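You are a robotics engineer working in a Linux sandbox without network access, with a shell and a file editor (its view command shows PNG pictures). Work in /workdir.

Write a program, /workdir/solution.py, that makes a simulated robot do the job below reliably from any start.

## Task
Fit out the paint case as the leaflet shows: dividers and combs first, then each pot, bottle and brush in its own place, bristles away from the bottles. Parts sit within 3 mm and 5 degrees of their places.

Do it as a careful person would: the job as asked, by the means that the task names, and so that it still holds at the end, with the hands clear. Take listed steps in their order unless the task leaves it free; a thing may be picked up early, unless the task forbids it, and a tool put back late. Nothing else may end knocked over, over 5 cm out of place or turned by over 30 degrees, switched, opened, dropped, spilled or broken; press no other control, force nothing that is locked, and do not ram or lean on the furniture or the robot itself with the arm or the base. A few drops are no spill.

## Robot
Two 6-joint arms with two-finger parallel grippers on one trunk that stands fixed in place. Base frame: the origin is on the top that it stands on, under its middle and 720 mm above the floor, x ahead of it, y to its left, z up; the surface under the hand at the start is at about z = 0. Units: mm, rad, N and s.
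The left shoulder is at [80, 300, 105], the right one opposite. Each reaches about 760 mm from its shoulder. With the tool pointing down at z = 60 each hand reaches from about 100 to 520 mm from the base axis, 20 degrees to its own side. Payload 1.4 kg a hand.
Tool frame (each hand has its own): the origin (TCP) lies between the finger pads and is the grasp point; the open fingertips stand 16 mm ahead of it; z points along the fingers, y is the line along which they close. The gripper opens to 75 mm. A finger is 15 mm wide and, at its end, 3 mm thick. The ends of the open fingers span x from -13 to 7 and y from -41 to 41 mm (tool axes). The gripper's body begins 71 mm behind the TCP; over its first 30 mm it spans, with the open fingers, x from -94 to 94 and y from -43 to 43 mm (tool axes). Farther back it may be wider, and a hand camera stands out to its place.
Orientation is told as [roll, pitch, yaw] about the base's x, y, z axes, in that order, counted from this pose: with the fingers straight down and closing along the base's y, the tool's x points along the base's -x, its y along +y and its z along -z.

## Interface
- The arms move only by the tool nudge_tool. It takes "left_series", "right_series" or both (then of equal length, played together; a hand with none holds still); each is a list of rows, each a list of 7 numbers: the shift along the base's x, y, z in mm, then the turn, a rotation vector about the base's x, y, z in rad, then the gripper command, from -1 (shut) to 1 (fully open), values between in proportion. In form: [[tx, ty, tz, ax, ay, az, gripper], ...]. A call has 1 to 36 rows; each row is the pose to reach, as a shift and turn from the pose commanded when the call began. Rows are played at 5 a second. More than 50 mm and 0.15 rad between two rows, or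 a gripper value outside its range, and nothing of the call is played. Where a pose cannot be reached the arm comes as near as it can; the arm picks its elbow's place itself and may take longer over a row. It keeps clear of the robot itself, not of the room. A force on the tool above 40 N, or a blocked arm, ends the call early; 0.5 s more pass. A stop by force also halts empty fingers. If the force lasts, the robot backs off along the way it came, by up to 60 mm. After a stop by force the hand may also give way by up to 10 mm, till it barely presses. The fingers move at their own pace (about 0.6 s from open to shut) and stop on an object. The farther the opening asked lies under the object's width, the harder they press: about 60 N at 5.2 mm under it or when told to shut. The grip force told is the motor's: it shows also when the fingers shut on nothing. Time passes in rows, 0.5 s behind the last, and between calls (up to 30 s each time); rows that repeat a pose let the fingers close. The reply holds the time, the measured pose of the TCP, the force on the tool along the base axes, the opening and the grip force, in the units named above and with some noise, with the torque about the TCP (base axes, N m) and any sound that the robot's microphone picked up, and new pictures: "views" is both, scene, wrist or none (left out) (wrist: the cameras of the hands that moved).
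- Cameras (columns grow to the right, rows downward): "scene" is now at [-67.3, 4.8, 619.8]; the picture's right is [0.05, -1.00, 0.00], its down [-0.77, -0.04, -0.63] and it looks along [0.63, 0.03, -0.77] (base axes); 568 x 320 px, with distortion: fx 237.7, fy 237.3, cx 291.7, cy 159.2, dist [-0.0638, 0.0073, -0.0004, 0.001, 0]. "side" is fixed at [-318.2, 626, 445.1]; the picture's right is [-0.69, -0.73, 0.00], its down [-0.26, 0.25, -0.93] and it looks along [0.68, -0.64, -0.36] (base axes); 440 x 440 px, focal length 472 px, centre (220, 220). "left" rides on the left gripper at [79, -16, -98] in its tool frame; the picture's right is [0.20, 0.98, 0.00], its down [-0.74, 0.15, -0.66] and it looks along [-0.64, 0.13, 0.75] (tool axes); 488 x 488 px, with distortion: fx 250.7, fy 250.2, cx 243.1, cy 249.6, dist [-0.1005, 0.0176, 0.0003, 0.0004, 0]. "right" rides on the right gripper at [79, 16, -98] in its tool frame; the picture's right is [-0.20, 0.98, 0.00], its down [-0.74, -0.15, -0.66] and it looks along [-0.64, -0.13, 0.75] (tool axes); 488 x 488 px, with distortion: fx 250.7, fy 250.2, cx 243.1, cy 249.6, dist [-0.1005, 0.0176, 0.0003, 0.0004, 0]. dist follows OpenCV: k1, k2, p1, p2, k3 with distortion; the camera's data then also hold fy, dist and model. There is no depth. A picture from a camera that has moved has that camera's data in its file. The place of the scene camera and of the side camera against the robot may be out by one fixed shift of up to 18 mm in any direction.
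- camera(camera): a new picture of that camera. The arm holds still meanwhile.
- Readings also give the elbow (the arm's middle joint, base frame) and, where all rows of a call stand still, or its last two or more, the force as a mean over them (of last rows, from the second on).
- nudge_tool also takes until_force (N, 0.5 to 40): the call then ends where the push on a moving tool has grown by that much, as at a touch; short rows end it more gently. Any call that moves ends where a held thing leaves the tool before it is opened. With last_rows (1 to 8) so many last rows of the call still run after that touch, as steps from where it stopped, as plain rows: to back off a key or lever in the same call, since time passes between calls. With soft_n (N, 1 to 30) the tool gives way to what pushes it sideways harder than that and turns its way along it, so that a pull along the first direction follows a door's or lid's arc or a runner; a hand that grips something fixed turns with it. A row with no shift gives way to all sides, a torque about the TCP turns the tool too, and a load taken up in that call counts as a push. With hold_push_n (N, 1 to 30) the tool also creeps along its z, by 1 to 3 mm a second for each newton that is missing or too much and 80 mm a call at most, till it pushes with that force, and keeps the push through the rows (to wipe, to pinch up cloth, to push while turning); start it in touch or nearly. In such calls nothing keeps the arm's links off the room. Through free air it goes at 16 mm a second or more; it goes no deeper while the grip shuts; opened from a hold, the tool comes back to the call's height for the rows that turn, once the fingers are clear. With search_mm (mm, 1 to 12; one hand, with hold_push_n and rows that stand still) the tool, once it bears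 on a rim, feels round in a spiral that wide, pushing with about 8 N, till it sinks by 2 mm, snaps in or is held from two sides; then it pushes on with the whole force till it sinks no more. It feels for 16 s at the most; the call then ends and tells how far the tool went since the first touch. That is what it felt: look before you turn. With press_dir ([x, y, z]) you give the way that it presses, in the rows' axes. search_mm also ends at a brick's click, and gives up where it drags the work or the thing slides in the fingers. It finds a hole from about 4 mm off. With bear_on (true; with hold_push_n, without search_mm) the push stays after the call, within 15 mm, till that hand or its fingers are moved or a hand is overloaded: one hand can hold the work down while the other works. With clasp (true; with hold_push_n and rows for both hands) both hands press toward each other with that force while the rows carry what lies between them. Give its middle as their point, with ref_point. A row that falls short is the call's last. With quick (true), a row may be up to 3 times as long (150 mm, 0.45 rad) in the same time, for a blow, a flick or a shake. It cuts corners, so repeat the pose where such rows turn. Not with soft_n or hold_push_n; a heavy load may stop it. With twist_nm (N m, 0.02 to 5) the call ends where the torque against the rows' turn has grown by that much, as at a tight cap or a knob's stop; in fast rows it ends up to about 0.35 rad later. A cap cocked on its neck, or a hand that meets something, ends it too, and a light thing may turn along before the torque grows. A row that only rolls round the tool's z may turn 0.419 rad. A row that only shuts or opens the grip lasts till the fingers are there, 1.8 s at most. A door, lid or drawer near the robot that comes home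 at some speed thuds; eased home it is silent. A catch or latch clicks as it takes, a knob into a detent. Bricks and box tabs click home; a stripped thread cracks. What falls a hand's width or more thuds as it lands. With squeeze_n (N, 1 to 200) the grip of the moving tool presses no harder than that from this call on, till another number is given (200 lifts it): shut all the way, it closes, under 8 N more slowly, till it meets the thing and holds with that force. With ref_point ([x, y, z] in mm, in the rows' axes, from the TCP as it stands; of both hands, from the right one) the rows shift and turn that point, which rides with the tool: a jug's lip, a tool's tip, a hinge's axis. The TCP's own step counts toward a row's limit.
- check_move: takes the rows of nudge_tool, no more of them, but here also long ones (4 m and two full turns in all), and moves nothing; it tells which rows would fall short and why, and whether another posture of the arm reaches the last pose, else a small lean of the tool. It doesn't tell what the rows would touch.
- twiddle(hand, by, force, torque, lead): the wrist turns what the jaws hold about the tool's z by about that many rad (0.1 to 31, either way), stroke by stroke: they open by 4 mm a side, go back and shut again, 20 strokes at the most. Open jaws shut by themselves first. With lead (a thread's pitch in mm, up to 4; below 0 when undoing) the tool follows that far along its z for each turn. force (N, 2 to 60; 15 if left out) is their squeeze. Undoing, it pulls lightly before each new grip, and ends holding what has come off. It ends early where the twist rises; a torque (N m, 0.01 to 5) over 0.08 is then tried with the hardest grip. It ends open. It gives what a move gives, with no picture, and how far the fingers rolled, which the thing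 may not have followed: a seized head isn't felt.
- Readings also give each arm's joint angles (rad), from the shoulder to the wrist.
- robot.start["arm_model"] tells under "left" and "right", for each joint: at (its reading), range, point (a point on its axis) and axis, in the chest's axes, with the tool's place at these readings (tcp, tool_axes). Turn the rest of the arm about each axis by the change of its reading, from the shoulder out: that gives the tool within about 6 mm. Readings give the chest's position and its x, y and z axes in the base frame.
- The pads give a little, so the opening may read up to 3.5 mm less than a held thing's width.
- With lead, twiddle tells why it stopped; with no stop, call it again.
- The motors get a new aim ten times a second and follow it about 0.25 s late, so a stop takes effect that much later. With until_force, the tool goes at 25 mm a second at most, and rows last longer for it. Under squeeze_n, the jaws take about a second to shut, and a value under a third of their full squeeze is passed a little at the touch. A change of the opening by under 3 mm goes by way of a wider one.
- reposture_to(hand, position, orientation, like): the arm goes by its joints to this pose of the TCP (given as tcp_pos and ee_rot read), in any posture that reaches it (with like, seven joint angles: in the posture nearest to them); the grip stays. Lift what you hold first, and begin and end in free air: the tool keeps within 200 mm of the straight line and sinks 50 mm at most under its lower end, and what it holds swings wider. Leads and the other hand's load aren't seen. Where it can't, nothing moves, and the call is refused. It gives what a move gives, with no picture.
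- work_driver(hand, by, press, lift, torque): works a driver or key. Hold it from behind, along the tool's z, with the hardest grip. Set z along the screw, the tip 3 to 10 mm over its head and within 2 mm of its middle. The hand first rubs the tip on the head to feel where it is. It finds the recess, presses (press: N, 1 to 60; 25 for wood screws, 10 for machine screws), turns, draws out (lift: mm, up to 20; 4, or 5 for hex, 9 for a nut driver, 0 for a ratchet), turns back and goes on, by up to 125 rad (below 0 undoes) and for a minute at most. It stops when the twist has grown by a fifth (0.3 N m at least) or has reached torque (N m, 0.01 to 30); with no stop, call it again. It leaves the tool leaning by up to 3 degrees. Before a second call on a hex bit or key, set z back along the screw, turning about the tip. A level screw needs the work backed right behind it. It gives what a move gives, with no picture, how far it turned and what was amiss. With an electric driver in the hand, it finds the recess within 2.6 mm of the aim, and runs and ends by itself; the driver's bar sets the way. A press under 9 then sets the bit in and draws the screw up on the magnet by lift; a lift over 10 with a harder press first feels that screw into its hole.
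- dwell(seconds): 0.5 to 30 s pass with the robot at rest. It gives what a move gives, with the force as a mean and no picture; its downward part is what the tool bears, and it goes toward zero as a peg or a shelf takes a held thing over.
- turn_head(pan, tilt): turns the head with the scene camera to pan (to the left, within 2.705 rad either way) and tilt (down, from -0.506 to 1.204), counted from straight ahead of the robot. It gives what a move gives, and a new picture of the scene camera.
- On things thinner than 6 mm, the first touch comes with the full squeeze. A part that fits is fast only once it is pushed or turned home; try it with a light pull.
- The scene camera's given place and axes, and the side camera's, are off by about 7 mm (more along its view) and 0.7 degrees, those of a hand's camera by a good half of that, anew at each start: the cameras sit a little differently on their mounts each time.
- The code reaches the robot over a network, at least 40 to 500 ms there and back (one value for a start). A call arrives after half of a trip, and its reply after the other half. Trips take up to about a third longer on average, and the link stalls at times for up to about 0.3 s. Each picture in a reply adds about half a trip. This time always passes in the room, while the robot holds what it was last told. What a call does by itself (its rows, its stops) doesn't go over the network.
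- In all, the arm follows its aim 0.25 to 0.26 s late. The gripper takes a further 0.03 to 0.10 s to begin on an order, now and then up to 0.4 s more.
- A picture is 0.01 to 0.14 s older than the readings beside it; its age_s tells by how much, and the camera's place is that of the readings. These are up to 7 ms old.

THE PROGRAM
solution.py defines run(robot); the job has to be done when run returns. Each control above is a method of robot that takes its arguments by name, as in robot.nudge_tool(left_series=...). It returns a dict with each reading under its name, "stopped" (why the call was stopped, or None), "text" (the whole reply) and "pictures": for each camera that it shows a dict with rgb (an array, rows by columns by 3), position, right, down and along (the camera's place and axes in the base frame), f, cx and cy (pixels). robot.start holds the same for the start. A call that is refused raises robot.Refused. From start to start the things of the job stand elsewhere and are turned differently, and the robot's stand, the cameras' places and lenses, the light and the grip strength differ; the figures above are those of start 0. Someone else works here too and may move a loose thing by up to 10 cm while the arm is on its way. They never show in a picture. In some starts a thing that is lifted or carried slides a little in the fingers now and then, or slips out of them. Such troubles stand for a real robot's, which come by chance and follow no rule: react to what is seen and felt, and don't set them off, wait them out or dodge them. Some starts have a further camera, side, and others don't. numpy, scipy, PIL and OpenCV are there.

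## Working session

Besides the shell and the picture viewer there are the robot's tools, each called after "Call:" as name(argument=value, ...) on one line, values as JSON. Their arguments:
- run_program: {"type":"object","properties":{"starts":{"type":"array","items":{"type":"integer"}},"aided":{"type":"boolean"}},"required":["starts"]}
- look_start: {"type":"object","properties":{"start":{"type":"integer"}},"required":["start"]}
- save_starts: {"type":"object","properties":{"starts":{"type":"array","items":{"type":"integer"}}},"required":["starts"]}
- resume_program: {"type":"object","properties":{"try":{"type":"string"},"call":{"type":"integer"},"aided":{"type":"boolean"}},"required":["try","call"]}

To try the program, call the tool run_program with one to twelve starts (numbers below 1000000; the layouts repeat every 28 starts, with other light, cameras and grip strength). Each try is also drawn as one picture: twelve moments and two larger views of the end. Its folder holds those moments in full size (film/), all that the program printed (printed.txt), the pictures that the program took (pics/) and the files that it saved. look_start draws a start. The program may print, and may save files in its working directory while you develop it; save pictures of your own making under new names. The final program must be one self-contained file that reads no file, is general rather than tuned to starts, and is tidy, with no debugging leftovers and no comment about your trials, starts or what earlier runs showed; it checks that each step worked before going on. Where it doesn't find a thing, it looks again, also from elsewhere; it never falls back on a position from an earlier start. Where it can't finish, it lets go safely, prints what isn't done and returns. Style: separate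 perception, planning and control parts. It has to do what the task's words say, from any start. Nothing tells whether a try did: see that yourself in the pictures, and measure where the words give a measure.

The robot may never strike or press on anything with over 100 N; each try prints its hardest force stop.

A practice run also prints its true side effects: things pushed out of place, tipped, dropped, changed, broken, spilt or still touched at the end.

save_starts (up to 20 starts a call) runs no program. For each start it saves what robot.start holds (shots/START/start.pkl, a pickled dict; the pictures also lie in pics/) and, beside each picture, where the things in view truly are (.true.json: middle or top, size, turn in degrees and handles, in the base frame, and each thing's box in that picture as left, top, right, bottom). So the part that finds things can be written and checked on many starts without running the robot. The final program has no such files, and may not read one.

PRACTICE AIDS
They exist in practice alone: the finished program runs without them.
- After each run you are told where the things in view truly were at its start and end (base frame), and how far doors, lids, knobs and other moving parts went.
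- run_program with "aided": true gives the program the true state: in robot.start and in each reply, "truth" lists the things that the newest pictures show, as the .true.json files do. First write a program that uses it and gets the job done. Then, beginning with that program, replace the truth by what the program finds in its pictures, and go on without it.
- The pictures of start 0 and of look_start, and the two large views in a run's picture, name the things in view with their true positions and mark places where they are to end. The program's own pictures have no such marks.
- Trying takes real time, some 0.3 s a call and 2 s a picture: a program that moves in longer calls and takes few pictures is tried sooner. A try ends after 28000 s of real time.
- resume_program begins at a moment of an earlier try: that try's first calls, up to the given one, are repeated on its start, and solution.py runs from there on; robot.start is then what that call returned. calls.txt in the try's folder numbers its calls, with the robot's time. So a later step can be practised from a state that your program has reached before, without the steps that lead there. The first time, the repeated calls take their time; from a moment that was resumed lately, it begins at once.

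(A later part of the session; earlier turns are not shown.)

```bash
cd /workdir; ls runs | tail -8; cat dev/seg.sh; dev/seg.sh 041_start20 'DISPLACED long' 'RESULT long' 70 | cut -c1-200
```

```text
040_start55
040_start7
041_start1
041_start14
041_start20
041_start22
041_start27
041_start9
#!/bin/bash
# seg.sh RUN 'from pattern' 'to pattern' [locates per call]
f=runs/$1/log.txt; n=$(grep -n "$2" $f | head -1 | cut -d: -f1); m=$(grep -n "$3" $f | head -1| cut -d: -f1)
sed -n "${n},${m}p" $f | grep -v "swarm\|checkpoint\|at grip" | awk -v k=${4:-2} '!/locate/ || c[$1]++<k' | sed 's/  */ /g; s/ [0-9.]*s$//' | cut -c1-140
118 DISPLACED long divider B [221.92 99.3 15. ] [ 36.95 -18.24 -6.39 0.28 3.69 -8.46]
118 plan long divider left 0.83 False 19 [-67.5 0. 28. 0.47 -0. 3.11]
121 locate ['stand'] e0.51 c0.52 s1.15 sh0.75 [-0.11 -1.79 0.92 -0.69 0.08 0.41]
121 locate ['stand'] e0.36 c0.25 s0.76 sh0.94 [-0.86 -0.78 -3.14 -0.09 0.25 -0.32]
121 locate ['stand'] e0.43 c0.51 s0.97 sh0.87 [-0.8 -8.85 2.4 0.12 -0.12 -6.97]
121 locate ['stand'] e0.26 c0.48 s0.74 sh0.83 [-12.77 -1.61 -1.19 0.01 0.03 8.02]
121 locate ['stand'] e0.34 c0.47 s0.53 sh0.47 [-11.22 -0.79 2.41 0.01 0.05 -3.06]
125 locate ['stand'] e0.67 c0.61 s1.31 sh1.00 [-16.05 -33.57 1.77 -0.03 -0.51 -7.64]
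125 locate ['stand'] e0.82 c0.58 s1.55 sh1.00 [ 1.7 -5.58 -3.17 0.86 0.17 0.01]
125 locate ['stand'] e0.65 c0.52 s1.24 sh1.00 [-10.52 0.15 0.78 0.15 -0.02 0.21]
125 locate ['stand'] e0.28 c0.42 s0.76 sh0.98 [-5.54 2.13 0.8 0.02 -0.44 1.41]
125 locate ['stand'] e0.40 c0.31 s0.64 sh0.97 [-12.22 -1.39 -2.24 -0. -0.05 7.94]
125 plan long divider left 0.87 False 19 [-67.5 0. 28. 0.47 -0. 3.11]
129 locate ['stand'] e0.63 c0.18 s0.93 sh0.78 [ 0.67 -0.3 -3.09 -0.02 -0.05 0.07]
129 locate ['stand'] e0.30 c0.12 s0.55 sh0.87 [ 2.63 -2.33 0.11 0.09 0.02 -5.05]
129 locate ['stand'] e0.42 c0.37 s0.76 sh0.72 [ 0.7 -11.52 -1.68 -0.05 -0.1 -6.18]
129 locate ['stand'] e0.32 c0.04 s0.42 sh0.85 [ 0.26 -1.76 -1.05 0. -0.04 0.58]
129 locate ['stand'] e0.23 c0.39 s0.61 sh0.80 [ 5.65 8.79 -2.37 0.19 0.03 3.77]
132 locate ['stand'] e0.42 c0.60 s1.19 sh1.00 [ 2.19 10.72 1.36 0.01 0.14 0.18]
132 locate ['stand'] e0.80 c0.61 s1.51 sh1.00 [11.27 -8.21 -3.35 1.05 0.14 0.18]
132 locate ['stand'] e0.68 c0.49 s1.29 sh0.96 [-0.23 -7.23 -3.25 0.63 -0.27 0.7 ]
132 locate ['stand'] e0.25 c0.44 s0.72 sh1.00 [-13.55 -7.22 4.85 0.1 -0.16 -7.47]
132 locate ['stand'] e0.32 c0.55 s0.83 sh0.92 [-10.73 -6.31 1.96 0.11 0.04 1.02]
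132 plan long divider left 0.87 False 19 [-67.5 0. 28. 0.47 -0. 3.11]
135 locate ['stand'] e0.63 c0.16 s0.89 sh0.74 [ 1.17 -0.12 -3.04 -0.08 -0.13 -0.06]
135 locate ['stand'] e0.33 c0.03 s0.49 sh0.89 [ 2.1 -1.75 0.02 -0.07 -0. 0.35]
135 locate ['stand'] e0.39 c0.37 s0.75 sh0.69 [ 0.66 -11.57 -2.2 -0.11 -0.09 -5.85]
135 locate ['stand'] e0.19 c0.38 s0.54 sh0.77 [-4.08 9.56 -3.05 0.08 -0.36 9.64]
135 locate ['stand'] e0.29 c0.14 s0.56 sh0.91 [ 1.26 -0.6 0.26 -0.11 0.02 -1.15]
139 locate ['stand'] e0.77 c0.49 s1.43 sh1.00 [ 1.49 -0.84 -3.95 1.18 0.05 0.12]
139 locate ['stand'] e0.77 c0.48 s1.40 sh1.00 [-3.88 -3.67 -3.94 1.19 0.05 0.3 ]
139 locate ['stand'] e0.60 c0.36 s1.15 sh1.00 [ 7.67 -5.07 -3.67 0.43 0.21 0.13]
139 locate ['stand'] e0.37 c0.43 s0.72 sh0.94 [-15.25 -8.33 0.16 0.08 -0.04 7.46]
139 locate ['stand'] e0.48 c0.35 s0.93 sh0.96 [-3.63 -6.05 1.94 0.96 0.08 -4.63]
139 plan long divider left 0.87 False 19 [-67.5 0. 28. 0.47 -0. 3.11]
143 locate ['stand'] e0.60 c0.10 s0.79 sh0.78 [-1.21 1.43 -2.89 -0.08 -0.27 -0.54]
143 locate ['stand'] e0.39 c0.60 s1.00 sh0.75 [ 4.73 12.26 0.62 0.38 -0.07 -10.84]
143 locate ['stand'] e0.54 c0.09 s0.71 sh0.74 [-4.18 -9.16 -3.38 -0.01 -0.22 4.66]
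143 locate ['stand'] e0.13 c0.29 s0.52 sh0.90 [ 9.45 -3.51 -1.19 -0.08 -0.01 5.75]
143 locate ['stand'] e0.24 c0.37 s0.54 sh0.84 [-3.72 -6.69 -0.65 0.04 0.1 -1.61]
146 locate ['stand'] e0.78 c0.54 s1.47 sh1.00 [-1.52 1.16 -3.55 1.29 0.16 -0.35]
146 locate ['stand'] e0.78 c0.52 s1.40 sh1.00 [13.92 -7.19 -3.54 1.25 0.16 -0.05]
146 locate ['stand'] e0.34 c0.44 s0.86 sh1.00 [-5.4 -7.05 1.42 0.09 -0.09 5.02]
146 locate ['stand'] e0.69 c0.45 s1.25 sh0.98 [ 2.43 -6.41 -3.44 0.83 -0.31 0.43]
146 locate ['stand'] e0.33 c0.54 s0.80 sh0.94 [-4.77 -5.83 1.63 -0.02 0.23 13.78]
146 plan long divider left 0.87 False 19 [-67.5 0. 28. 0.47 -0. 3.11]
150 locate ['stand'] e0.61 c0.13 s0.83 sh0.76 [ 1.38 -0.47 -2.62 -0.13 -0.25 0.16]
150 locate ['stand'] e0.44 c0.19 s0.63 sh0.67 [ 0.91 -0.83 2.19 0.23 0.04 -0.78]
150 locate ['stand'] e0.69 c0.33 s0.77 sh0.32 [-8.34 1.93 -2.46 0.1 -0.42 4.96]
150 locate ['stand'] e0.35 c0.23 s0.57 sh0.57 [ 0.76 -8.53 0.7 -0.17 -0.05 6.56]
150 locate ['stand'] e0.17 c0.39 s0.54 sh0.71 [ 3.74 3.58 -1.52 -0. 0.01 9.99]
153 locate ['stand'] e0.81 c0.58 s1.53 sh1.00 [ 0.18 0.28 -4.08 1.15 0.11 -0.01]
153 locate ['stand'] e0.81 c0.57 s1.51 sh1.00 [ 3.23 -5.57 -4.07 1.16 0.11 -0.07]
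153 locate ['stand'] e0.61 c0.43 s1.14 sh1.00 [-6.23 0.05 0.98 0.78 -0.71 0.75]
153 locate ['stand'] e0.34 c0.47 s0.80 sh0.96 [ 10.32 -12.01 -2.21 -0.03 -0.14 12.64]
153 locate ['stand'] e0.31 c0.51 s0.82 sh0.93 [ 15.16 -6.21 -0.59 0.05 -0.03 -14.11]
153 plan long divider left 0.87 False 19 [-67.5 0. 28. 0.47 -0. 3.11]
156 locate ['stand'] e0.61 c0.13 s0.85 sh0.79 [ 0.76 -0.75 -3.22 -0.01 -0.2 0.18]
156 locate ['stand'] e0.41 c0.58 s0.98 sh0.69 [ 1.37 14.46 0.67 0.4 0.03 -5.63]
156 locate ['stand'] e0.40 c0.12 s0.53 sh0.81 [ 0.73 -6.93 -2.12 0.33 -0.16 -15.37]
156 locate ['stand'] e0.09 c0.34 s0.55 sh0.86 [11.88 1.32 -0.43 0.06 0.05 0.62]
156 locate ['stand'] e0.10 c0.54 s0.50 sh0.51 [-5.72 5.71 1.61 -0. 0.12 5.83]
159 locate ['stand'] e0.76 c0.49 s1.41 sh1.00 [ 1.31 -0.83 -3.87 1.13 0.14 0.23]
159 locate ['stand'] e0.57 c0.39 s1.06 sh0.98 [-0.83 -1.56 -0.41 0.72 0.13 0.17]
159 locate ['stand'] e0.78 c0.47 s1.35 sh1.00 [16.25 -5.18 -3.89 1.16 0.14 0.17]
159 locate ['stand'] e0.33 c0.47 s0.88 sh1.00 [-8.05 -7.53 1.04 0.1 -0.01 6.12]
159 locate ['stand'] e0.32 c0.43 s0.79 sh0.98 [ 8.7 -13.51 -0.4 -0.01 -0.2 4.49]
159 plan long divider left 0.87 False 19 [-67.5 0. 28. 0.47 -0. 3.11]
162 locate ['stand'] e0.32 c0.58 s0.84 sh0.73 [-4.62 38.48 1.68 0.15 0.02 8.3 ]
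162 locate ['stand'] e0.33 c0.60 s0.97 sh0.76 [ 3.63 13.08 -1.51 0.22 -0. -10.67]
162 locate ['stand'] e0.10 c0.30 s0.47 sh0.87 [ 8.43 -4.06 -0.14 0.1 -0.12 -8.56]
162 locate ['stand'] e0.19 c0.36 s0.56 sh0.79 [ 4.93 -1. -1.82 0.09 -0.02 -2.6 ]
162 locate ['stand'] e0.20 c0.37 s0.58 sh0.84 [ 3.03 9.36 -2.1 0.1 -0.16 4. ]
166 locate ['stand'] e0.80 c0.61 s1.56 sh1.00 [-1.54 0.67 -3.58 1.2 0.14 0.02]
166 locate ['stand'] e0.80 c0.61 s1.50 sh1.00 [ 9.95 -8.11 -3.55 1.22 0.15 0.18]
166 locate ['stand'] e0.57 c0.33 s1.04 sh0.96 [-13.26 0.31 -3.81 0.29 0.54 -5.22]
166 locate ['stand'] e0.68 c0.49 s1.30 sh0.96 [-1.52 -7.17 -3.45 0.73 -0.32 0.73]
166 locate ['stand'] e0.30 c0.56 s0.89 sh0.96 [ 10.32 -13.31 -0.57 0.05 -0.11 6.45]
166 plan long divider left 0.87 False 19 [67.5 0. 28. 0. -0.3 0. ]
170 locate ['stand'] e0.64 c0.13 s0.83 sh0.74 [ 1.07 -0.43 -3.18 -0.11 -0.13 -0.05]
170 locate ['stand'] e0.33 c0.31 s0.54 sh0.63 [ 1.18 -11.22 -1. -0.01 -0.1 -11.12]
170 locate ['stand'] e0.40 c0.18 s0.51 sh0.76 [ 13.11 -9.91 -2.43 -0.04 -0.02 -12.99]
170 locate ['stand'] e0.12 c0.45 s0.50 sh0.64 [-1.43 -0.91 -2.16 0.01 -0.05 -0.24]
170 locate ['stand'] e0.19 c0.35 s0.55 sh0.82 [ 7.27 4.56 -0.44 -0.08 0.03 1.75]
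170 TROUBLE long divider the long divider can't be made out
179 locate ['stand'] e0.82 c0.56 s1.50 sh1.00 [ 0.48 0.2 -3.82 1.18 0.11 -0.18]
179 locate ['stand'] e0.82 c0.55 s1.48 sh1.00 [ 7.51 -5.14 -3.81 1.18 0.11 0.01]
179 locate ['stand'] e0.68 c0.46 s1.24 sh1.00 [-4. -4.39 -3.65 0.67 -0.35 0.44]
179 locate ['stand'] e0.61 c0.30 s1.07 sh1.00 [-4.73 2.72 -1.55 0.75 -0.52 -4.28]
179 locate ['stand'] e0.28 c0.39 s0.76 sh0.96 [-11.84 2.21 1.59 0.03 0.01 -6.46]
232 plan long divider left 0.96 False 19 [67.5 0. 28. 0.24 -0. 3.13]
237 locate ['stand'] e0.42 c0.42 s0.66 sh0.58 [ 0.58 11.06 -3.42 0.03 0.04 -3.87]
237 locate ['stand'] e0.30 c0.60 s1.04 sh0.82 [ -6.94 1.94 1.4 0.36 0.09 -11.12]
237 locate ['stand'] e0.30 c0.43 s0.74 sh0.72 [-9.27 2.37 1.66 0.04 -0.07 9.72]
237 locate ['stand'] e0.23 c0.37 s0.70 sh0.94 [-6.01 -3.32 0.2 -0.03 -0.03 2.91]
237 locate ['stand'] e0.13 c0.40 s0.55 sh0.71 [ 2.02 0.79 0.26 -0.02 -0.02 0.69]
241 locate ['stand'] e0.79 c0.49 s1.42 sh1.00 [-0.01 0.35 -3.93 1.21 0.03 -0.11]
241 locate ['stand'] e0.79 c0.48 s1.41 sh1.00 [-5.39 -2.5 -3.93 1.24 0.03 -0.1 ]
241 locate ['stand'] e0.46 c0.29 s0.96 sh1.00 [ 0.94 -2.6 -2.01 0.3 -0.18 0.03]
241 locate ['stand'] e0.18 c0.28 s0.60 sh0.99 [-6.86 -4.19 2.27 0.11 -0.06 -3.06]
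241 locate ['stand'] e0.28 c0.44 s0.84 sh0.96 [ 16.57 -4.19 1.31 0.07 -0.1 -18.2 ]
293 plan long divider left 0.95 False 19 [-67.5 0. 28. 0. -0.15 0. ]
298 locate ['stand'] e0.41 c0.43 s0.71 sh0.55 [-3.81 11.5 1.58 -0.02 -0.03 -4.74]
298 locate ['stand'] e0.28 c0.55 s0.97 sh0.81 [ -6.47 1.09 1.71 0.37 0.04 -11.13]
298 locate ['stand'] e0.29 c0.39 s0.72 sh0.83 [-1.34 -0.39 -0.51 0.07 0.02 0.5 ]
298 locate ['stand'] e0.17 c0.37 s0.53 sh0.92 [ 7.05 -10.74 -0.49 -0.06 0.02 18.88]
298 locate ['stand'] e0.19 c0.36 s0.52 sh0.73 [ -1.2 6.97 0.18 0.03 0.1 -11.41]
302 locate ['stand'] e0.82 c0.65 s1.63 sh1.00 [-0.65 0.13 -3.26 0.94 0.29 0.09]
302 locate ['stand'] e0.82 c0.64 s1.61 sh1.00 [ 2.39 -5.7 -3.25 0.96 0.28 0. ]
302 locate ['stand'] e0.68 c0.54 s1.32 sh0.98 [-9.18 -5.06 -3.42 0.52 -0.14 0.56]
302 locate ['stand'] e0.42 c0.37 s0.97 sh1.00 [-3.68 -3.39 -2.93 0.07 -0.18 -1.66]
302 locate ['stand'] e0.33 c0.46 s0.78 sh0.97 [ 19.48 -14.83 -0.87 0.05 0.12 6.92]
355 plan long divider left 0.92 False 19 [-67.5 0. 28. 0. -0.15 0. ]
360 locate ['stand'] e0.41 c0.43 s0.71 sh0.59 [-1.39 11.46 0.11 0.01 -0.17 -4.8 ]
360 locate ['stand'] e0.29 c0.60 s1.03 sh0.83 [ -6.22 1.29 1.28 0.38 0.02 -11.34]
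360 locate ['stand'] e0.31 c0.42 s0.73 sh0.83 [ 1.34 -0.01 0.41 -0.12 0. -1.03]
360 locate ['stand'] e0.27 c0.36 s0.66 sh0.92 [-11.36 -5.86 -2.17 -0.01 -0.17 -1.9 ]
360 locate ['stand'] e0.16 c0.43 s0.62 sh0.78 [ 0.71 10.9 3.57 -0.02 0.09 -3.42]
364 locate ['stand'] e0.85 c0.48 s1.44 sh1.00 [ 0.8 0.05 -4.12 1.27 0.05 -0.04]
364 locate ['stand'] e0.60 c0.52 s1.25 sh1.00 [ 0.54 0.87 3.84 0.77 -0.38 0.31]
364 locate ['stand'] e0.66 c0.37 s1.15 sh1.00 [-3.63 -4.75 -3.99 0.63 -0.3 0.24]
364 locate ['stand'] e0.40 c0.31 s0.87 sh0.97 [-1.75 -1.57 -3.15 0.06 -0.08 -0.89]
364 locate ['stand'] e0.22 c0.36 s0.70 sh1.00 [-13.18 -4.88 1.21 -0.04 -0.16 -4.98]
416 plan long divider left 0.96 False 19 [-67.5 0. 28. 0. -0.15 0. ]
421 locate ['stand'] e0.37 c0.42 s0.70 sh0.57 [-3.2 11.24 -1. 0.04 -0.06 -4.74]
421 locate ['stand'] e0.29 c0.58 s1.01 sh0.83 [-10.01 6.23 1.29 0.39 0. -11.36]
421 locate ['stand'] e0.26 c0.39 s0.62 sh0.79 [16.47 -8.15 -2.37 0.01 0.06 4.77]
421 locate ['stand'] e0.29 c0.42 s0.74 sh0.74 [-8.49 2.07 2.08 0.04 -0.06 9.44]
421 locate ['stand'] e0.12 c0.41 s0.59 sh0.79 [-0.46 12.27 1.6 0.01 0.05 -2.02]
425 locate ['stand'] e0.81 c0.41 s1.38 sh1.00 [ 0.04 -0.07 -3.72 1.07 0.04 0. ]
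425 locate ['stand'] e0.41 c0.33 s0.89 sh0.97 [-6.43 -2.04 -2.91 -0.05 -0.17 -0.3 ]
425 locate ['stand'] e0.65 c0.39 s1.19 sh1.00 [-0.5 -4.28 -3.5 0.47 -0.22 0.22]
425 locate ['stand'] e0.82 c0.41 s1.35 sh1.00 [11.02 -4.94 -3.72 1.07 0.04 -0.05]
425 locate ['stand'] e0.58 c0.32 s0.98 sh0.97 [-15.84 -10.61 -3.36 0.15 -0.56 -4.35]
477 plan long divider left 0.97 False 19 [-67.5 0. 28. 0. -0.15 0. ]
482 locate ['stand'] e0.46 c0.49 s0.79 sh0.52 [-1.91 11.65 0.52 -0.06 -0.15 -4.66]
482 locate ['stand'] e0.28 c0.60 s1.03 sh0.79 [ -6.87 1.65 1.25 0.33 -0.03 -11.16]
482 locate ['stand'] e0.26 c0.45 s0.72 sh0.80 [-0.3 0.21 -0.78 -0.03 0.01 -0.06]
482 locate ['stand'] e0.23 c0.21 s0.53 sh0.94 [ 5.43 -2.22 -1.64 -0.03 0.11 -1.12]
482 locate ['stand'] e0.19 c0.36 s0.57 sh0.94 [ -6.62 -11.73 0.66 -0.07 -0. 15.19]
486 locate ['stand'] e0.81 c0.57 s1.54 sh1.00 [-0.4 0.25 -3.35 0.99 0.23 0.03]
486 locate ['stand'] e0.37 c0.54 s1.09 sh1.00 [4.46 3.12 0.9 0.18 0.13 0.13]
486 locate ['stand'] e0.63 c0.49 s1.20 sh0.99 [-16.84 -5.86 -3.37 0.51 -0.05 0.33]
486 locate ['stand'] e0.26 c0.40 s0.78 sh0.99 [ 3.45 -6.33 -0.61 0.04 0.08 -2.21]
486 locate ['stand'] e0.38 c0.42 s0.75 sh0.83 [20.54 -0.5 -5.8 -0.01 0.07 13.24]
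539 plan long divider left 0.94 False 19 [-67.5 0. 28. 0. -0.15 0. ]
544 locate ['stand'] e0.36 c0.42 s0.65 sh0.61 [ 1.61 12.09 -0.35 -0.02 0.06 -5. ]
544 locate ['stand'] e0.28 c0.45 s0.75 sh0.83 [ 1.59 0.07 0.85 -0. 0.03 -0.93]
544 locate ['stand'] e0.29 c0.58 s1.00 sh0.83 [ -9.42 6.27 1.29 0.39 -0. -11.38]
544 locate ['stand'] e0.25 c0.32 s0.60 sh0.95 [-3.96 -7.72 1.04 -0.01 0.04 6.64]
544 locate ['stand'] e0.23 c0.04 s0.34 sh0.94 [-0.7 -0.4 -0.42 -0.09 0.04 -0.4 ]
548 locate ['stand'] e0.81 c0.49 s1.44 sh1.00 [ 0.27 0.23 -4.07 1.24 0.08 -0.11]
548 locate ['stand'] e0.81 c0.47 s1.40 sh1.00 [ 7.3 -5.09 -4.06 1.24 0.07 -0.12]
548 locate ['stand'] e0.28 c0.50 s0.81 sh0.92 [14.25 -7.09 0.25 0.07 0.05 3.04]
548 locate ['stand'] e0.47 c0.31 s0.94 sh0.98 [13.17 -5.3 -2.35 0.17 -0.14 0.01]
548 locate ['stand'] e0.33 c0.51 s0.77 sh1.00 [ 8.43 -10.68 2.83 0.05 0.04 18.93]
600 plan long divider left 0.96 False 19 [67.5 0. 28. 0.24 -0. 3.13]
605 locate ['stand'] e0.57 c0.16 s0.55 sh0.47 [ 1.32 0.08 -0.55 -0.37 -0. 0.11]
605 locate ['stand'] e0.24 c0.34 s0.64 sh0.84 [-13.67 9.6 1.46 -0.01 -0.1 4.76]
605 locate ['stand'] e0.26 c0.39 s0.78 sh0.81 [ -4.94 4.75 1.76 0.46 -0. -11.77]
605 locate ['stand'] e0.27 c0.26 s0.55 sh0.93 [-17.81 -3.58 -0.29 0.04 -0.23 2.1 ]
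605 locate ['stand'] e0.62 c0.13 s0.76 sh0.82 [ 11.46 -19.86 -3.03 -0.54 -0.21 9.65]
609 locate ['stand'] e0.82 c0.61 s1.58 sh1.00 [-0.73 -0.07 -3.56 0.99 0.16 0.2 ]
609 locate ['stand'] e0.83 c0.61 s1.57 sh1.00 [-1.65 -6.4 -3.56 1.01 0.16 0.07]
609 locate ['stand'] e0.68 c0.48 s1.26 sh0.98 [-13.21 -5.42 -3.45 0.63 -0.3 0.65]
609 locate ['stand'] e0.38 c0.34 s0.95 sh1.00 [-3.25 -6.81 -3.07 0.06 -0.37 -1.7 ]
609 locate ['stand'] e0.36 c0.49 s0.81 sh0.99 [ 21.98 -11.6 1.16 -0.11 0.29 5.22]
662 plan long divider left 0.95 False 19 [-67.5 0. 28. 0. -0.15 0. ]
667 locate ['stand'] e0.42 c0.40 s0.70 sh0.58 [-4.26 11.07 -3.71 0.08 0.1 -4.92]
667 locate ['stand'] e0.29 c0.58 s1.01 sh0.83 [ -8.86 6.11 1.69 0.28 0.08 -11.17]
667 locate ['stand'] e0.30 c0.49 s0.84 sh0.76 [-8.77 2.31 1.56 0.05 -0.09 8.87]
667 locate ['stand'] e0.25 c0.24 s0.47 sh0.90 [ 3.22 -1.39 0.36 -0.01 0.06 5.87]
667 locate ['stand'] e0.48 c0.13 s0.60 sh0.80 [-19.58 -21.43 0.56 -0.47 -0.04 4.69]
667 TROUBLE long divider the long divider can't be made out
677 locate ['stand'] e0.78 c0.52 s1.46 sh1.00 [ 0.59 0.25 -3.82 1.17 0.01 -0.02]
677 locate ['stand'] e0.77 c0.55 s1.47 sh1.00 [ 3.65 -5.57 -3.83 1.19 -0. 0.06]
677 locate ['stand'] e0.29 c0.47 s0.81 sh0.99 [ -5.98 -12.14 5.74 -0.04 -0.04 -7.78]
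677 locate ['stand'] e0.32 c0.58 s0.85 sh0.94 [ 1.67 -7.25 -0.72 -0.03 0.13 12.42]
677 locate ['stand'] e0.67 c0.45 s1.25 sh0.98 [-7.81 -4.82 -3.68 0.72 -0.41 0.48]
752 plan long divider right 1.36 False 19 [-67.5 0. 28. 0. -0.6 0. ]
757 locate ['stand'] e0.44 c0.52 s0.96 sh0.95 [14.82 21.21 2.48 0.1 0.08 8.83]
757 locate ['stand'] e0.46 c0.54 s1.20 sh1.00 [ 1.5 3.57 1.49 0.47 0.04 -9.69]
757 locate ['stand'] e0.31 c0.38 s0.80 sh1.00 [16.47 5.87 4.78 0.05 0.14 1.82]
757 locate ['stand'] e0.22 c0.43 s0.76 sh0.95 [-0.92 8.53 -0.07 -0.03 0.04 8.85]
757 locate ['stand'] e0.24 c0.33 s0.70 sh0.94 [ 0.84 -1.6 -0.89 0. -0.04 -0.68]
764 locate ['stand'] e0.83 c0.47 s1.44 sh1.00 [ 0.06 0.12 -4.29 1.29 0.08 -0.21]
764 locate ['stand'] e0.83 c0.48 s1.44 sh1.00 [ 7.07 -5.21 -4.29 1.32 0.07 -0.14]
764 locate ['stand'] e0.63 c0.39 s1.15 sh1.00 [-4.38 -4.75 -4.07 0.55 -0.45 0.28]
764 locate ['stand'] e0.24 c0.33 s0.69 sh1.00 [ 8.23 -1.85 1.74 0.06 -0.04 -11.98]
764 locate ['stand'] e0.26 c0.51 s0.70 sh0.82 [-6.73 5.34 -0.58 -0.06 -0.14 1.09]
838 plan long divider right 1.36 False 19 [-67.5 0. 28. 0. -0.6 0. ]
843 locate ['stand'] e0.43 c0.39 s0.82 sh0.78 [ 2.84 7. -5.47 -0.21 -0.1 2.34]
843 locate ['stand'] e0.47 c0.50 s1.08 sh1.00 [13.48 4.81 2.43 -0.09 -0.18 -9.04]
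843 locate ['stand'] e0.34 c0.40 s0.73 sh0.85 [-2.76 -6.93 1.77 0.03 0.54 -0. ]
843 locate ['stand'] e0.29 c0.15 s0.51 sh0.85 [ 5.07 -5.26 2.65 -0.01 -0.08 9.69]
843 locate ['stand'] e0.44 c0.50 s1.05 sh1.00 [ 8.48 6.57 4. -0.06 -0.28 15.3 ]
851 locate ['stand'] e0.84 c0.52 s1.48 sh1.00 [-0.15 0.54 -3.67 1.43 0.1 0.16]
851 locate ['stand'] e0.84 c0.54 s1.48 sh1.00 [ 6.87 -4.8 -3.67 1.46 0.1 0.02]
851 locate ['stand'] e0.65 c0.42 s1.24 sh1.00 [-4.6 -4.24 -3.49 0.63 -0.32 0.43]
851 locate ['stand'] e0.33 c0.50 s0.85 sh0.97 [ 3.65 -3.89 2.45 0.09 0.2 7.6 ]
851 locate ['stand'] e0.40 c0.35 s0.95 sh0.97 [-6.93 -2.2 -2.59 0.02 -0.04 -1.92]
926 plan long divider right 1.37 False 19 [-67.5 0. 28. 0. -0.6 0. ]
931 locate ['stand'] e0.40 c0.63 s1.12 sh1.00 [ 8.89 38.76 3.68 -0.2 -0.37 6.47]
931 locate ['stand'] e0.31 c0.51 s0.98 sh1.00 [ 6.68 6.61 -0.46 0.01 0.06 -3.88]
931 locate ['stand'] e0.27 c0.37 s0.67 sh0.86 [ 0.47 -6.84 0.25 -0. 0.07 2.44]
931 locate ['stand'] e0.35 c0.52 s0.93 sh1.00 [-15.57 -11.64 -3.72 -0.17 -0.42 -7.47]
931 locate ['stand'] e0.22 c0.50 s0.84 sh0.98 [2.9 8.12 2.81 0.01 0. 6.03]
939 locate ['stand'] e0.80 c0.52 s1.44 sh1.00 [-0.17 -0.15 -3.77 1.18 0.1 -0.08]
939 locate ['stand'] e0.80 c0.50 s1.42 sh1.00 [ 6.84 -5.5 -3.76 1.21 0.09 -0.05]
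939 locate ['stand'] e0.65 c0.44 s1.24 sh1.00 [-4.63 -4.74 -3.55 0.69 -0.29 0.31]
939 locate ['stand'] e0.29 c0.53 s0.80 sh0.95 [ 18.63 -13.28 -2.27 0.08 -0.12 3.62]
939 locate ['stand'] e0.31 c0.46 s0.85 sh0.99 [-8.91 -7.53 1.92 0. 0.02 3.92]
1014 plan long divider right 1.36 False 19 [-67.5 0. 28. 0. -0.6 0. ]
1019 locate ['stand'] e0.46 c0.56 s1.02 sh0.94 [10.74 20.84 3.75 0.24 -0.22 9.07]
1019 locate ['stand'] e0.26 c0.42 s0.79 sh0.93 [-1.35 5.53 -2.1 0.04 -0.04 1.66]
1019 locate ['stand'] e0.32 c0.52 s1.00 sh1.00 [ 8.86 3.23 1.15 0.02 0.12 -3.33]
1019 locate ['stand'] e0.29 c0.40 s0.73 sh0.85 [-2.57 -2.3 3.51 0.03 0.09 4.49]
1019 locate ['stand'] e0.44 c0.60 s1.18 sh1.00 [-18.95 -0.24 -1.34 0.29 0.17 -9.63]
1027 locate ['stand'] e0.80 c0.60 s1.54 sh1.00 [-0.48 0.11 -3.63 1.18 0.16 0.09]
1027 locate ['stand'] e0.81 c0.60 s1.47 sh1.00 [18.93 -7.72 -3.62 1.17 0.15 0.03]
1027 locate ['stand'] e0.69 c0.47 s1.26 sh0.97 [ 7.43 -6.88 -3.54 0.73 -0.34 0.59]
1027 locate ['stand'] e0.33 c0.57 s0.86 sh0.92 [ 7.48 -8.83 -0.59 -0.19 -0.04 9.12]
1027 locate ['stand'] e0.29 c0.51 s0.79 sh0.90 [ 15.66 -7.07 -2.33 -0. -0.21 -11.8 ]
1102 plan long divider right 1.36 False 19 [-67.5 0. 28. 0. -0.6 0. ]
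1107 locate ['stand'] e0.40 c0.37 s0.79 sh0.77 [ 5.4 7.62 -3.14 0.1 0.03 3.12]
1107 locate ['stand'] e0.48 c0.47 s1.01 sh0.96 [-5.26 0.49 0.97 0.1 0.25 -0.44]
1107 locate ['stand'] e0.29 c0.35 s0.66 sh0.86 [ 0.41 -12.19 -2. -0.02 0.32 0.25]
1107 locate ['stand'] e0.22 c0.32 s0.67 sh0.93 [-1.02 -0.02 -0.11 0. -0. -0.61]
1107 locate ['stand'] e0.41 c0.17 s0.73 sh0.84 [ 5.06 -5.93 -2.27 0.01 0.27 -14.34]
1115 locate ['stand'] e0.77 c0.45 s1.36 sh1.00 [ 0.85 0.29 -3.91 1.19 0.06 -0.16]
1115 locate ['stand'] e0.78 c0.42 s1.33 sh1.00 [-8.49 -3.07 -3.91 1.2 0.07 -0.13]
1115 locate ['stand'] e0.36 c0.44 s0.84 sh1.00 [-3.76 -8.28 0.57 -0.02 -0.17 8.97]
1115 locate ['stand'] e0.33 c0.47 s0.77 sh0.95 [-6.44 -0.74 2.09 0.03 0.15 11.53]
1115 locate ['stand'] e0.62 c0.35 s1.16 sh1.00 [ 3.88 -3.31 -2.61 0.65 -0.2 0.05]
1190 plan long divider right 1.36 False 19 [-67.5 0. 28. 0. -0.6 0. ]
1195 locate ['stand'] e0.44 c0.55 s0.99 sh0.94 [12.71 20.88 3. 0.15 -0.22 9.09]
1195 locate ['stand'] e0.45 c0.55 s1.08 sh0.95 [ 4.27 0.55 1.83 0.07 -0.02 -0.64]
1195 locate ['stand'] e0.30 c0.37 s0.67 sh0.79 [ 4.66 2.8 4.14 -0.03 -0.13 -2.94]
1195 locate ['stand'] e0.40 c0.19 s0.64 sh0.84 [-11.48 -17.97 -3.21 -0.01 0.07 -14.4 ]
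1195 locate ['stand'] e0.21 c0.42 s0.71 sh0.94 [-6.24 10.7 0.69 0.1 -0.13 12.85]
1203 locate ['stand'] e0.81 c0.58 s1.54 sh1.00 [-0.41 -0.08 -3.55 1.26 0.07 0.21]
1203 locate ['stand'] e0.80 c0.59 s1.53 sh1.00 [ 2.63 -5.93 -3.54 1.24 0.07 0.08]
1203 locate ['stand'] e0.63 c0.47 s1.22 sh0.99 [-8.87 -5.22 -3.46 0.69 -0.42 0.6 ]
1203 locate ['stand'] e0.62 c0.31 s1.07 sh0.96 [-5.34 2.96 -1. 0.82 -0.64 -4.05]
1203 locate ['stand'] e0.33 c0.46 s0.82 sh0.95 [ 10.01 -14.49 -0.81 0.1 0.05 9.21]
1278 plan long divider right 1.37 False 19 [67.5 0. 28. 0.93 -0. 3. ]
1283 locate ['stand'] e0.47 c0.51 s0.97 sh0.94 [10.59 20.99 3.74 0.18 -0.19 8.81]
1283 locate ['stand'] e0.35 c0.48 s0.96 sh1.00 [-2.27 -2.88 -5.97 0.01 0.2 -3.77]
1283 locate ['stand'] e0.43 c0.30 s0.83 sh1.00 [-19.25 1.36 -2.04 0.24 -0.03 0.21]
1283 locate ['stand'] e0.26 c0.38 s0.67 sh0.85 [ 2.78 -9.16 3.09 0.03 0.1 1.96]
1283 locate ['stand'] e0.40 c0.13 s0.66 sh0.83 [ 0.86 -8.49 -0.03 -0.22 -0.14 -14.22]
1291 locate ['stand'] e0.76 c0.47 s1.41 sh1.00 [-0.17 0.49 -3.84 0.94 0.18 -0.27]
1291 locate ['stand'] e0.77 c0.50 s1.40 sh1.00 [14.79 -3.86 -3.84 0.96 0.17 -0.2 ]
1291 locate ['stand'] e0.32 c0.52 s0.87 sh0.99 [ 13.62 -10.22 -3.64 -0.03 -0.1 5.29]
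1291 locate ['stand'] e0.57 c0.33 s0.96 sh0.96 [ 0.1 -0.34 -0.64 1.12 -0.24 0.15]
1291 locate ['stand'] e0.21 c0.39 s0.64 sh0.95 [ 7.57 -13.88 -1.87 0. -0.05 -6.55]
1366 plan long divider right 1.36 False 19 [-67.5 0. 28. 0. -0.6 0. ]
1371 locate ['stand'] e0.43 c0.36 s0.83 sh0.92 [12.35 22.19 3.27 -0.09 0.09 3.26]
1371 locate ['stand'] e0.48 c0.57 s1.12 sh0.96 [-0.84 0.7 2.96 0.22 -0.33 -0.76]
1371 locate ['stand'] e0.36 c0.41 s0.69 sh0.81 [ 2.48 -20.39 2.63 0.06 0.36 9.07]
1371 locate ['stand'] e0.28 c0.40 s0.71 sh0.90 [-1.7 14.84 2.75 -0.04 -0.08 7.14]
1371 locate ['stand'] e0.33 c0.32 s0.69 sh0.91 [ 8.09 -0.34 2.18 0.04 -0. 2.16]
1371 TROUBLE long divider the long divider can't be made out
1385 locate ['stand'] e0.77 c0.56 s1.48 sh1.00 [ 0.36 -0.39 -3.59 1.13 0.15 0.26]
1385 locate ['stand'] e0.76 c0.56 s1.44 sh1.00 [15.32 -4.7 -3.58 1.14 0.15 0.06]
1385 locate ['stand'] e0.68 c0.48 s1.29 sh0.96 [ 3.9 -3.66 -3.3 0.75 -0.34 0.54]
1385 locate ['stand'] e0.34 c0.50 s0.87 sh1.00 [ 15.71 -11.52 -1.03 -0.05 0.24 4.13]
1385 locate ['stand'] e0.46 c0.28 s0.92 sh1.00 [-1.77 2.98 0.46 0.58 -0.49 -4.19]
1466 plan long divider left 1.81 False 19 [-67.5 0. 28. 0. 0. 3.14]
1471 locate ['stand'] e0.69 c0.18 s0.98 sh0.79 [ 0.11 -0.16 -3.35 -0.82 -0.2 -0.31]
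1471 locate ['long divider'] e0.88 c0.68 s1.47 sh0.43 [ 0.03 2.33 0.08 4.43 -0.07 -0.07]
1474 width 4.60 [-0.17 1.2 -1.55 0.21 0.09 -0.04]
1480 locate ['long divider'] e0.89 c0.79 s0.92 sh0.29 [ 0.87 -0.03 0.41 -0.01 -0.88 0.11]
1480 locate ['case'] e0.86 c0.89 s1.66 sh0.56 [-0.58 2.23 -0.77 0.01 0.48 0.12]
1481 over [ 0.2 1.13 -0.68]
1484 locate ['long divider'] e0.91 c0.74 s0.91 sh0.29 [-0.22 -0.04 -0.26 -0.01 0.27 0.01]
1484 step 0 [ 0.47 -0.75 0.95] slack 3.50 [-0.15 -0.13 -0.08]
1487 locate ['long divider'] e0.90 c0.73 s0.91 sh0.29 [-0.36 -0.08 -0.54 -0.08 0.44 0.02]
1487 step 1 [ 0.32 -0.74 8.06] slack 6 [-0.51 -0.69 0.07]
1490 locate ['long divider'] e0.88 c0.74 s0.90 sh0.29 [-0.51 -0.11 -0.79 -0.08 0.66 -0.01]
1490 step 1 [0.44 3.42 4.46] slack 6 [ 0.27 -0.65 -0.02]
1493 locate ['long divider'] e0.88 c0.74 s0.90 sh0.29 [-0.53 -0.08 -0.88 -0.09 0.73 0.02]
1493 step 2 [ 0.8 3.68 10.8 ] slack 6 [ 0.47 -1.07 0.08]
1493 TROUBLE long divider the long divider doesn't go in
1506 locate ['long divider'] e0.93 c0.69 s0.98 sh0.29 [-0.77 -0.12 -0.85 -0.09 0.78 -0.11]
1583 plan long divider left 1.33 False 19 [-67.5 0. 28. 0.24 -0. 3.13]
1588 locate ['long divider'] e0.82 c0.58 s1.39 sh0.53 [-0.24 -0.01 2.44 0.59 0.03 -0.12]
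1591 width 4.20 [ 0.47 0.85 -1.89 0.31 0.31 0.1 ]
1595 locate ['long divider'] e0.95 c0.83 s0.93 sh0.29 [-0.52 -0.11 -0.19 -0.04 0.52 -0.03]
1595 locate ['case'] e0.97 c0.82 s1.73 sh0.50 [-0.27 -1.9 -0.31 -0.33 0.13 -0.18]
1596 over [-0.52 -0.78 0.67]
1599 locate ['long divider'] e0.96 c0.78 s1.03 sh0.29 [ 0.84 -0.06 1.74 0. -1.33 -0.04]
1599 step 0 [0.93 2.22 8.5 ] slack 3.50 [ 1.65 -0.5 0.1 ]
1602 locate ['long divider'] e0.96 c0.81 s1.03 sh0.29 [ 0.05 0. 0.65 0.04 -0.5 -0.02]
1602 step 0 [-0.68 -0.2 4.02] slack 3.50 [ 0.22 -0.28 0.22]
1605 locate ['long divider'] e0.93 c0.78 s1.02 sh0.29 [ 0.11 0.02 0.74 0.04 -0.58 -0.01]
1605 step 0 [ 2.5 -1.95 0.43] slack 3.50 [-0.44 0. -0.11]
1608 locate ['long divider'] e0.93 c0.81 s0.96 sh0.29 [ 0.09 -0.01 0.57 -0. -0.48 -0.04]
1608 step 1 [ 2.46 -4.56 10.05] slack 6 [-1.47 -0.8 -0.19]
1611 locate ['long divider'] e0.94 c0.82 s0.97 sh0.29 [ 0.12 -0.01 0.59 0.02 -0.48 -0.04]
1611 step 1 [ 3.73 -4.68 10.31] slack 6 [-1.72 -0.97 -0.49]
1614 locate ['long divider'] e0.93 c0.82 s0.97 sh0.29 [ 0.12 -0.02 0.57 0. -0.44 -0.06]
1614 step 1 [ 5.55 -4.62 9.94] slack 6 [-1.22 -0.98 0.29]
1617 locate ['long divider'] e0.95 c0.81 s0.96 sh0.29 [ 0. -0.03 0.14 0.01 -0.17 -0.04]
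1617 step 1 [-0.42 -4.54 9.64] slack 6 [-1.39 -0.67 -0.84]
1620 locate ['long divider'] e0.94 c0.79 s0.96 sh0.29 [ 0.08 -0.01 0.2 0.02 -0.24 -0.05]
1620 step 1 [ 7.66 -4.26 9.81] slack 6 [-1.33 -0.88 0.67]
1623 locate ['long divider'] e0.97 c0.81 s0.97 sh0.29 [-0.09 -0.03 -0.05 0.01 0. -0.04]
1623 step 1 [-2.01 -4.08 9.77] slack 6 [-1.24 -0.55 -1.26]
1623 TROUBLE long divider the long divider doesn't go in
1631 locate ['long divider'] e0.96 c0.84 s0.95 sh0.29 [-0.28 -0.06 -0.26 0.03 0.26 -0.08]
1631 locate ['case'] e0.97 c0.82 s1.73 sh0.49 [-0.27 -0.21 -0.26 -0.24 0.23 0.05]
1633 over [ 0.7 -0.74 0.24]
1636 locate ['long divider'] e0.96 c0.77 s1.03 sh0.29 [ 0.42 0.06 0.68 0.04 -0.61 0.03]
1636 step 0 [-0.66 -0.02 0.97] slack 3.50 [-0.12 0.1 0.06]
1639 locate ['long divider'] e0.93 c0.81 s0.93 sh0.29 [ 0.25 -0.02 0.37 -0.02 -0.46 -0.02]
1639 step 1 [ 0.62 -0.4 0.89] slack 6 [-0.23 -0.04 0.12]
1642 locate ['long divider'] e0.93 c0.82 s0.91 sh0.29 [ 0.26 0.09 0.43 0.12 -0.42 0.05]
1642 step 2 [-0.29 -0.46 0.96] slack 6 [-0. -0.09 -0.04]
1643 home 0.49 [ 0.35 0.38 0.47 -0.01 0.08 -0.01]
1648 locate ['case'] e0.93 c0.82 s1.73 sh0.61 [-0.61 -1.34 0.64 -0.25 0.22 -0.24]
1648 locate ['long divider'] e0.90 c0.89 s1.54 sh0.57 [ 0.08 -0.3 -0.26 -0.28 0.24 -0.01]
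1648 measured long divider [ 0.23 0.14 -0.26 -0.24 -0.28 -0.01]
1648 inspected long divider [ 0.23 0.14 -0.26 -0.24 -0.28 -0.01]
1648 RESULT long divider True
```

```bash
cd /workdir; grep -hE 'TROUBLE|DISPLACED|RESULT|made out' runs/041_start20/log.txt | cut -c1-200; echo; grep -hE 'TROUBLE|DISPLACED|RESULT|made out' runs/041_start9/log.txt | cut -c1-200; echo;  grep -hE 'TROUBLE|DISPLACED|RESULT|made out' runs/041_start14/log.txt | cut -c1-200
```

```text
118 DISPLACED long divider B [221.92  99.3   15.  ] [ 36.95 -18.24  -6.39   0.28   3.69  -8.46]
170 TROUBLE long divider the long divider can't be made out
667 TROUBLE long divider the long divider can't be made out
1371 TROUBLE long divider the long divider can't be made out
1493 TROUBLE long divider the long divider doesn't go in
1623 TROUBLE long divider the long divider doesn't go in
1648 RESULT long divider True
1663 DISPLACED short divider 1 B [429.87 509.42  15.  ] [ 30.2   41.24  -6.14  -2.12  -0.04 -13.18]
1677 made out short divider 1 True [428.58 509.96  17.41] [-0.01 -0.02  1.  ]
1697 RESULT short divider 1 True
1711 DISPLACED short divider 3 B [494.8  457.61  15.  ] [ 82.51  59.02  -6.22  -1.3   -0.05 -15.69]
1718 TROUBLE short divider 3 the short divider 3 wasn't gripped
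1737 TROUBLE short divider 3 the short divider 3 is out of reach
1752 TROUBLE short divider 3 the short divider 3 is out of reach
1756 RESULT short divider 3 False
1781 RESULT comb 1 True
1802 RESULT comb 2 True
1817 DISPLACED black brush A [230.9  355.24  24.55] [  0.7  -20.24   4.     0.    -0.    11.81]
1847 TROUBLE black brush the black brush isn't in its place
1869 RESULT black brush True
1883 DISPLACED red brush A [270.22 379.84  23.96] [ 2.59  2.06  4.    0.    0.   -6.07]
1910 RESULT red brush True

73 made out comb 1 True [260.29 365.02  15.61] [-0.03  0.01  1.  ]
192 TROUBLE long divider the long divider doesn't go in
227 TROUBLE long divider the long divider doesn't go in
339 TROUBLE long divider the long divider doesn't go in
365 RESULT long divider True
380 DISPLACED short divider 1 B [381.83 844.84  15.  ] [-67.46  57.4  -10.05  -1.19  -0.07  13.92]
393 made out short divider 1 True [383.39 847.31  19.07] [-0.01 -0.07  1.  ]
427 RESULT short divider 1 True
441 DISPLACED short divider 3 B [381.2 720.3  15. ] [-82.36   4.    -9.    -1.3   -0.24  20.05]
453 made out short divider 3 True [381.66 721.07  18.59] [ 0.01 -0.07  1.  ]
472 RESULT short divider 3 True
493 RESULT comb 1 True
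514 RESULT comb 2 True
529 DISPLACED black brush A [150.82 664.8   27.75] [  2.32  18.67   4.     0.    -0.   -11.59]
550 RESULT black brush True
564 DISPLACED red brush A [178.21 639.36  28.13] [ -3.72 -13.02   4.     0.     0.     3.74]
582 RESULT red brush True

121 DISPLACED long divider B [154.75   4.16  15.  ] [-33.3  -49.09  -8.22  -0.37  -0.32  -3.49]
178 RESULT long divider True
192 DISPLACED short divider 1 B [354.69 500.06  15.  ] [-86.35  45.76  -4.19  -2.38   0.34   0.65]
202 TROUBLE short divider 1 the short divider 1 wasn't gripped
221 TROUBLE short divider 1 the short divider 1 is out of reach
239 made out short divider 1 True [357.25 508.45  12.93] [ 0.16 -0.49  0.86]
326 TROUBLE short divider 1 the short divider 1 doesn't go in
346 TROUBLE short divider 1 the short divider 1 doesn't go in
390 TROUBLE short divider 1 the short divider 1 doesn't go in
410 TROUBLE short divider 1 the short divider 1 doesn't go in
498 TROUBLE short divider 1 the short divider 1 doesn't go in
522 RESULT short divider 1 False
536 DISPLACED short divider 3 B [483.72 313.9   15.  ] [ 66.69 -74.7   -3.96  -1.75   0.09   2.97]
546 TROUBLE short divider 3 the short divider 3 wasn't gripped
580 made out short divider 3 True [484.93 316.39  12.61] [-0.   -0.01  1.  ]
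604 RESULT short divider 3 True
623 RESULT comb 1 True
623 TROUBLE comb 2 the comb 2 is out of reach
646 TROUBLE comb 2 the comb 2 is out of reach
650 RESULT comb 2 False
667 DISPLACED black brush A [222.06 337.48  22.91] [ -7.81 -16.48   4.     0.     0.    -9.35]
698 TROUBLE black brush the black brush isn't in its place
726 TROUBLE black brush the black brush isn't in its place
755 TROUBLE black brush the black brush isn't in its place
781 RESULT black brush True
796 DISPLACED red brush A [262.94 345.26  23.32] [ 1.3   1.49  4.    0.   -0.   11.39]
824 TROUBLE red brush the red brush isn't in its place
846 RESULT red brush True
```

```bash
cd /workdir; dev/seg.sh 041_start9 'checkpoint prepared' 'RESULT long' 0 | grep -v locate | cut -c1-110; grep calibrated runs/041_start9/log.txt | cut -c1-200
```

```text
147 plan long divider left 0.88 False 19 [-67.5 0. 28. 0.24 -0. 3.13]
154 width 4.20 [-0.17 -0.33 0.03 0.09 -0.06 0.03]
159 !! nudge_tool None ["left hand out of reach, approached as far as the arm can: row 2 (row 2: the arm would
159 DISPLACING FAILED the left arm was stopped: out of reach
171 over [-1.37 0.17 -1.24]
174 step 0 [ 0.71 -0.06 0.81] slack 3.50 [-0.01 -0.25 -0.18]
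177 step 1 [ 1.06 4.13 11.45] slack 6 [ 1.81 -0.8 0.07]
180 step 1 [-2.47 2.51 9.05] slack 6 [ 1.59 0.07 -0.17]
183 step 1 [-8.1 3.26 12.56] slack 6 [2.85 0.77 0.42]
186 step 1 [-4.96 4.05 12.27] slack 6 [ 3.01 1.05 -0.36]
189 step 1 [-2.87 6.06 11.52] slack 6 [ 1.82 -0.95 1.18]
192 step 1 [ 5.57 5.48 11.2 ] slack 6 [ 1.73 -0.83 -0.73]
192 TROUBLE long divider the long divider doesn't go in
203 over [-1.01 -0.21 -0.6 ]
206 step 0 [2.03 0.17 3.86] slack 3.50 [-0.05 -0.56 0.05]
209 step 0 [0.6 2.28 0.44] slack 3.50 [ 0.14 -0.08 0.02]
212 step 1 [ 1.14 3.58 10.01] slack 6 [ 0.93 -0.92 0.11]
215 step 1 [2.4 2.71 9.75] slack 6 [ 1.03 -1.25 0.14]
218 step 1 [-0.61 3.79 9.89] slack 6 [ 0.92 -1.13 0.46]
221 step 1 [3.56 3.39 9.32] slack 6 [ 0.93 -0.93 -0.29]
224 step 1 [-3.64 3.63 9.22] slack 6 [ 0.89 -0.9 1.03]
227 step 1 [5.8 3.64 9.17] slack 6 [ 0.87 -0.83 -0.83]
227 TROUBLE long divider the long divider doesn't go in
304 plan long divider left 1.17 False 19 [-22.5 0. 28. 0. -0.3 0. ]
312 width 4.00 [-0.24 0.6 0.09 0.14 -0.02 0.09]
318 over [-0.94 0.23 -1.08]
321 step 0 [0.31 0.49 1.13] slack 3.50 [ 0.02 -0.12 0.12]
324 step 1 [1.45 4.24 8.7 ] slack 6 [ 1.34 -0.69 0.24]
327 step 1 [0.64 2.61 8.32] slack 6 [ 1.36 -0.58 0.22]
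330 step 1 [-0.16 3.96 8.04] slack 6 [ 1.29 -0.79 0.54]
333 step 1 [3.52 4.16 8.27] slack 6 [ 1.33 -0.7 -0.28]
336 step 1 [-2.82 4.14 8.29] slack 6 [ 1.24 -0.77 0.95]
339 step 1 [5.74 4. 8.47] slack 6 [ 1.33 -0.61 -0.76]
339 TROUBLE long divider the long divider doesn't go in
351 over [ 0.5 0.54 -0.42]
354 step 0 [0.52 0.54 0.66] slack 3.50 [ 0.07 -0.07 0.1 ]
357 step 1 [1.91 0.82 1.42] slack 6 [ 0.1 -0.52 -0.09]
360 step 2 [ 0.46 -0.05 0.77] slack 6 [ 0.03 -0.27 -0.12]
361 home 0.06 [ 1.47 -0.02 -0.02 0.2 -0.35 -0.05]
365 measured long divider [ 0.28 0.45 0.45 -0.13 -0.54 0.07]
365 inspected long divider [ 0.28 0.45 0.45 -0.13 -0.54 0.07]
365 RESULT long divider True
28 calibrated right 6 [0.59 0.38 0.62 1.31 1.41 0.88] [-0.07  0.23  0.34 -4.38  1.14 -3.04] [-8.97 -2.2  -0.01]
51 calibrated left 6 [0.78 0.42 0.18 0.98 0.6  0.51] [ 0.07 -0.15  0.11  1.12 -0.67  2.03] [-1.42  0.21 -0.  ]
51 checkpoint calibrated wall 75
```

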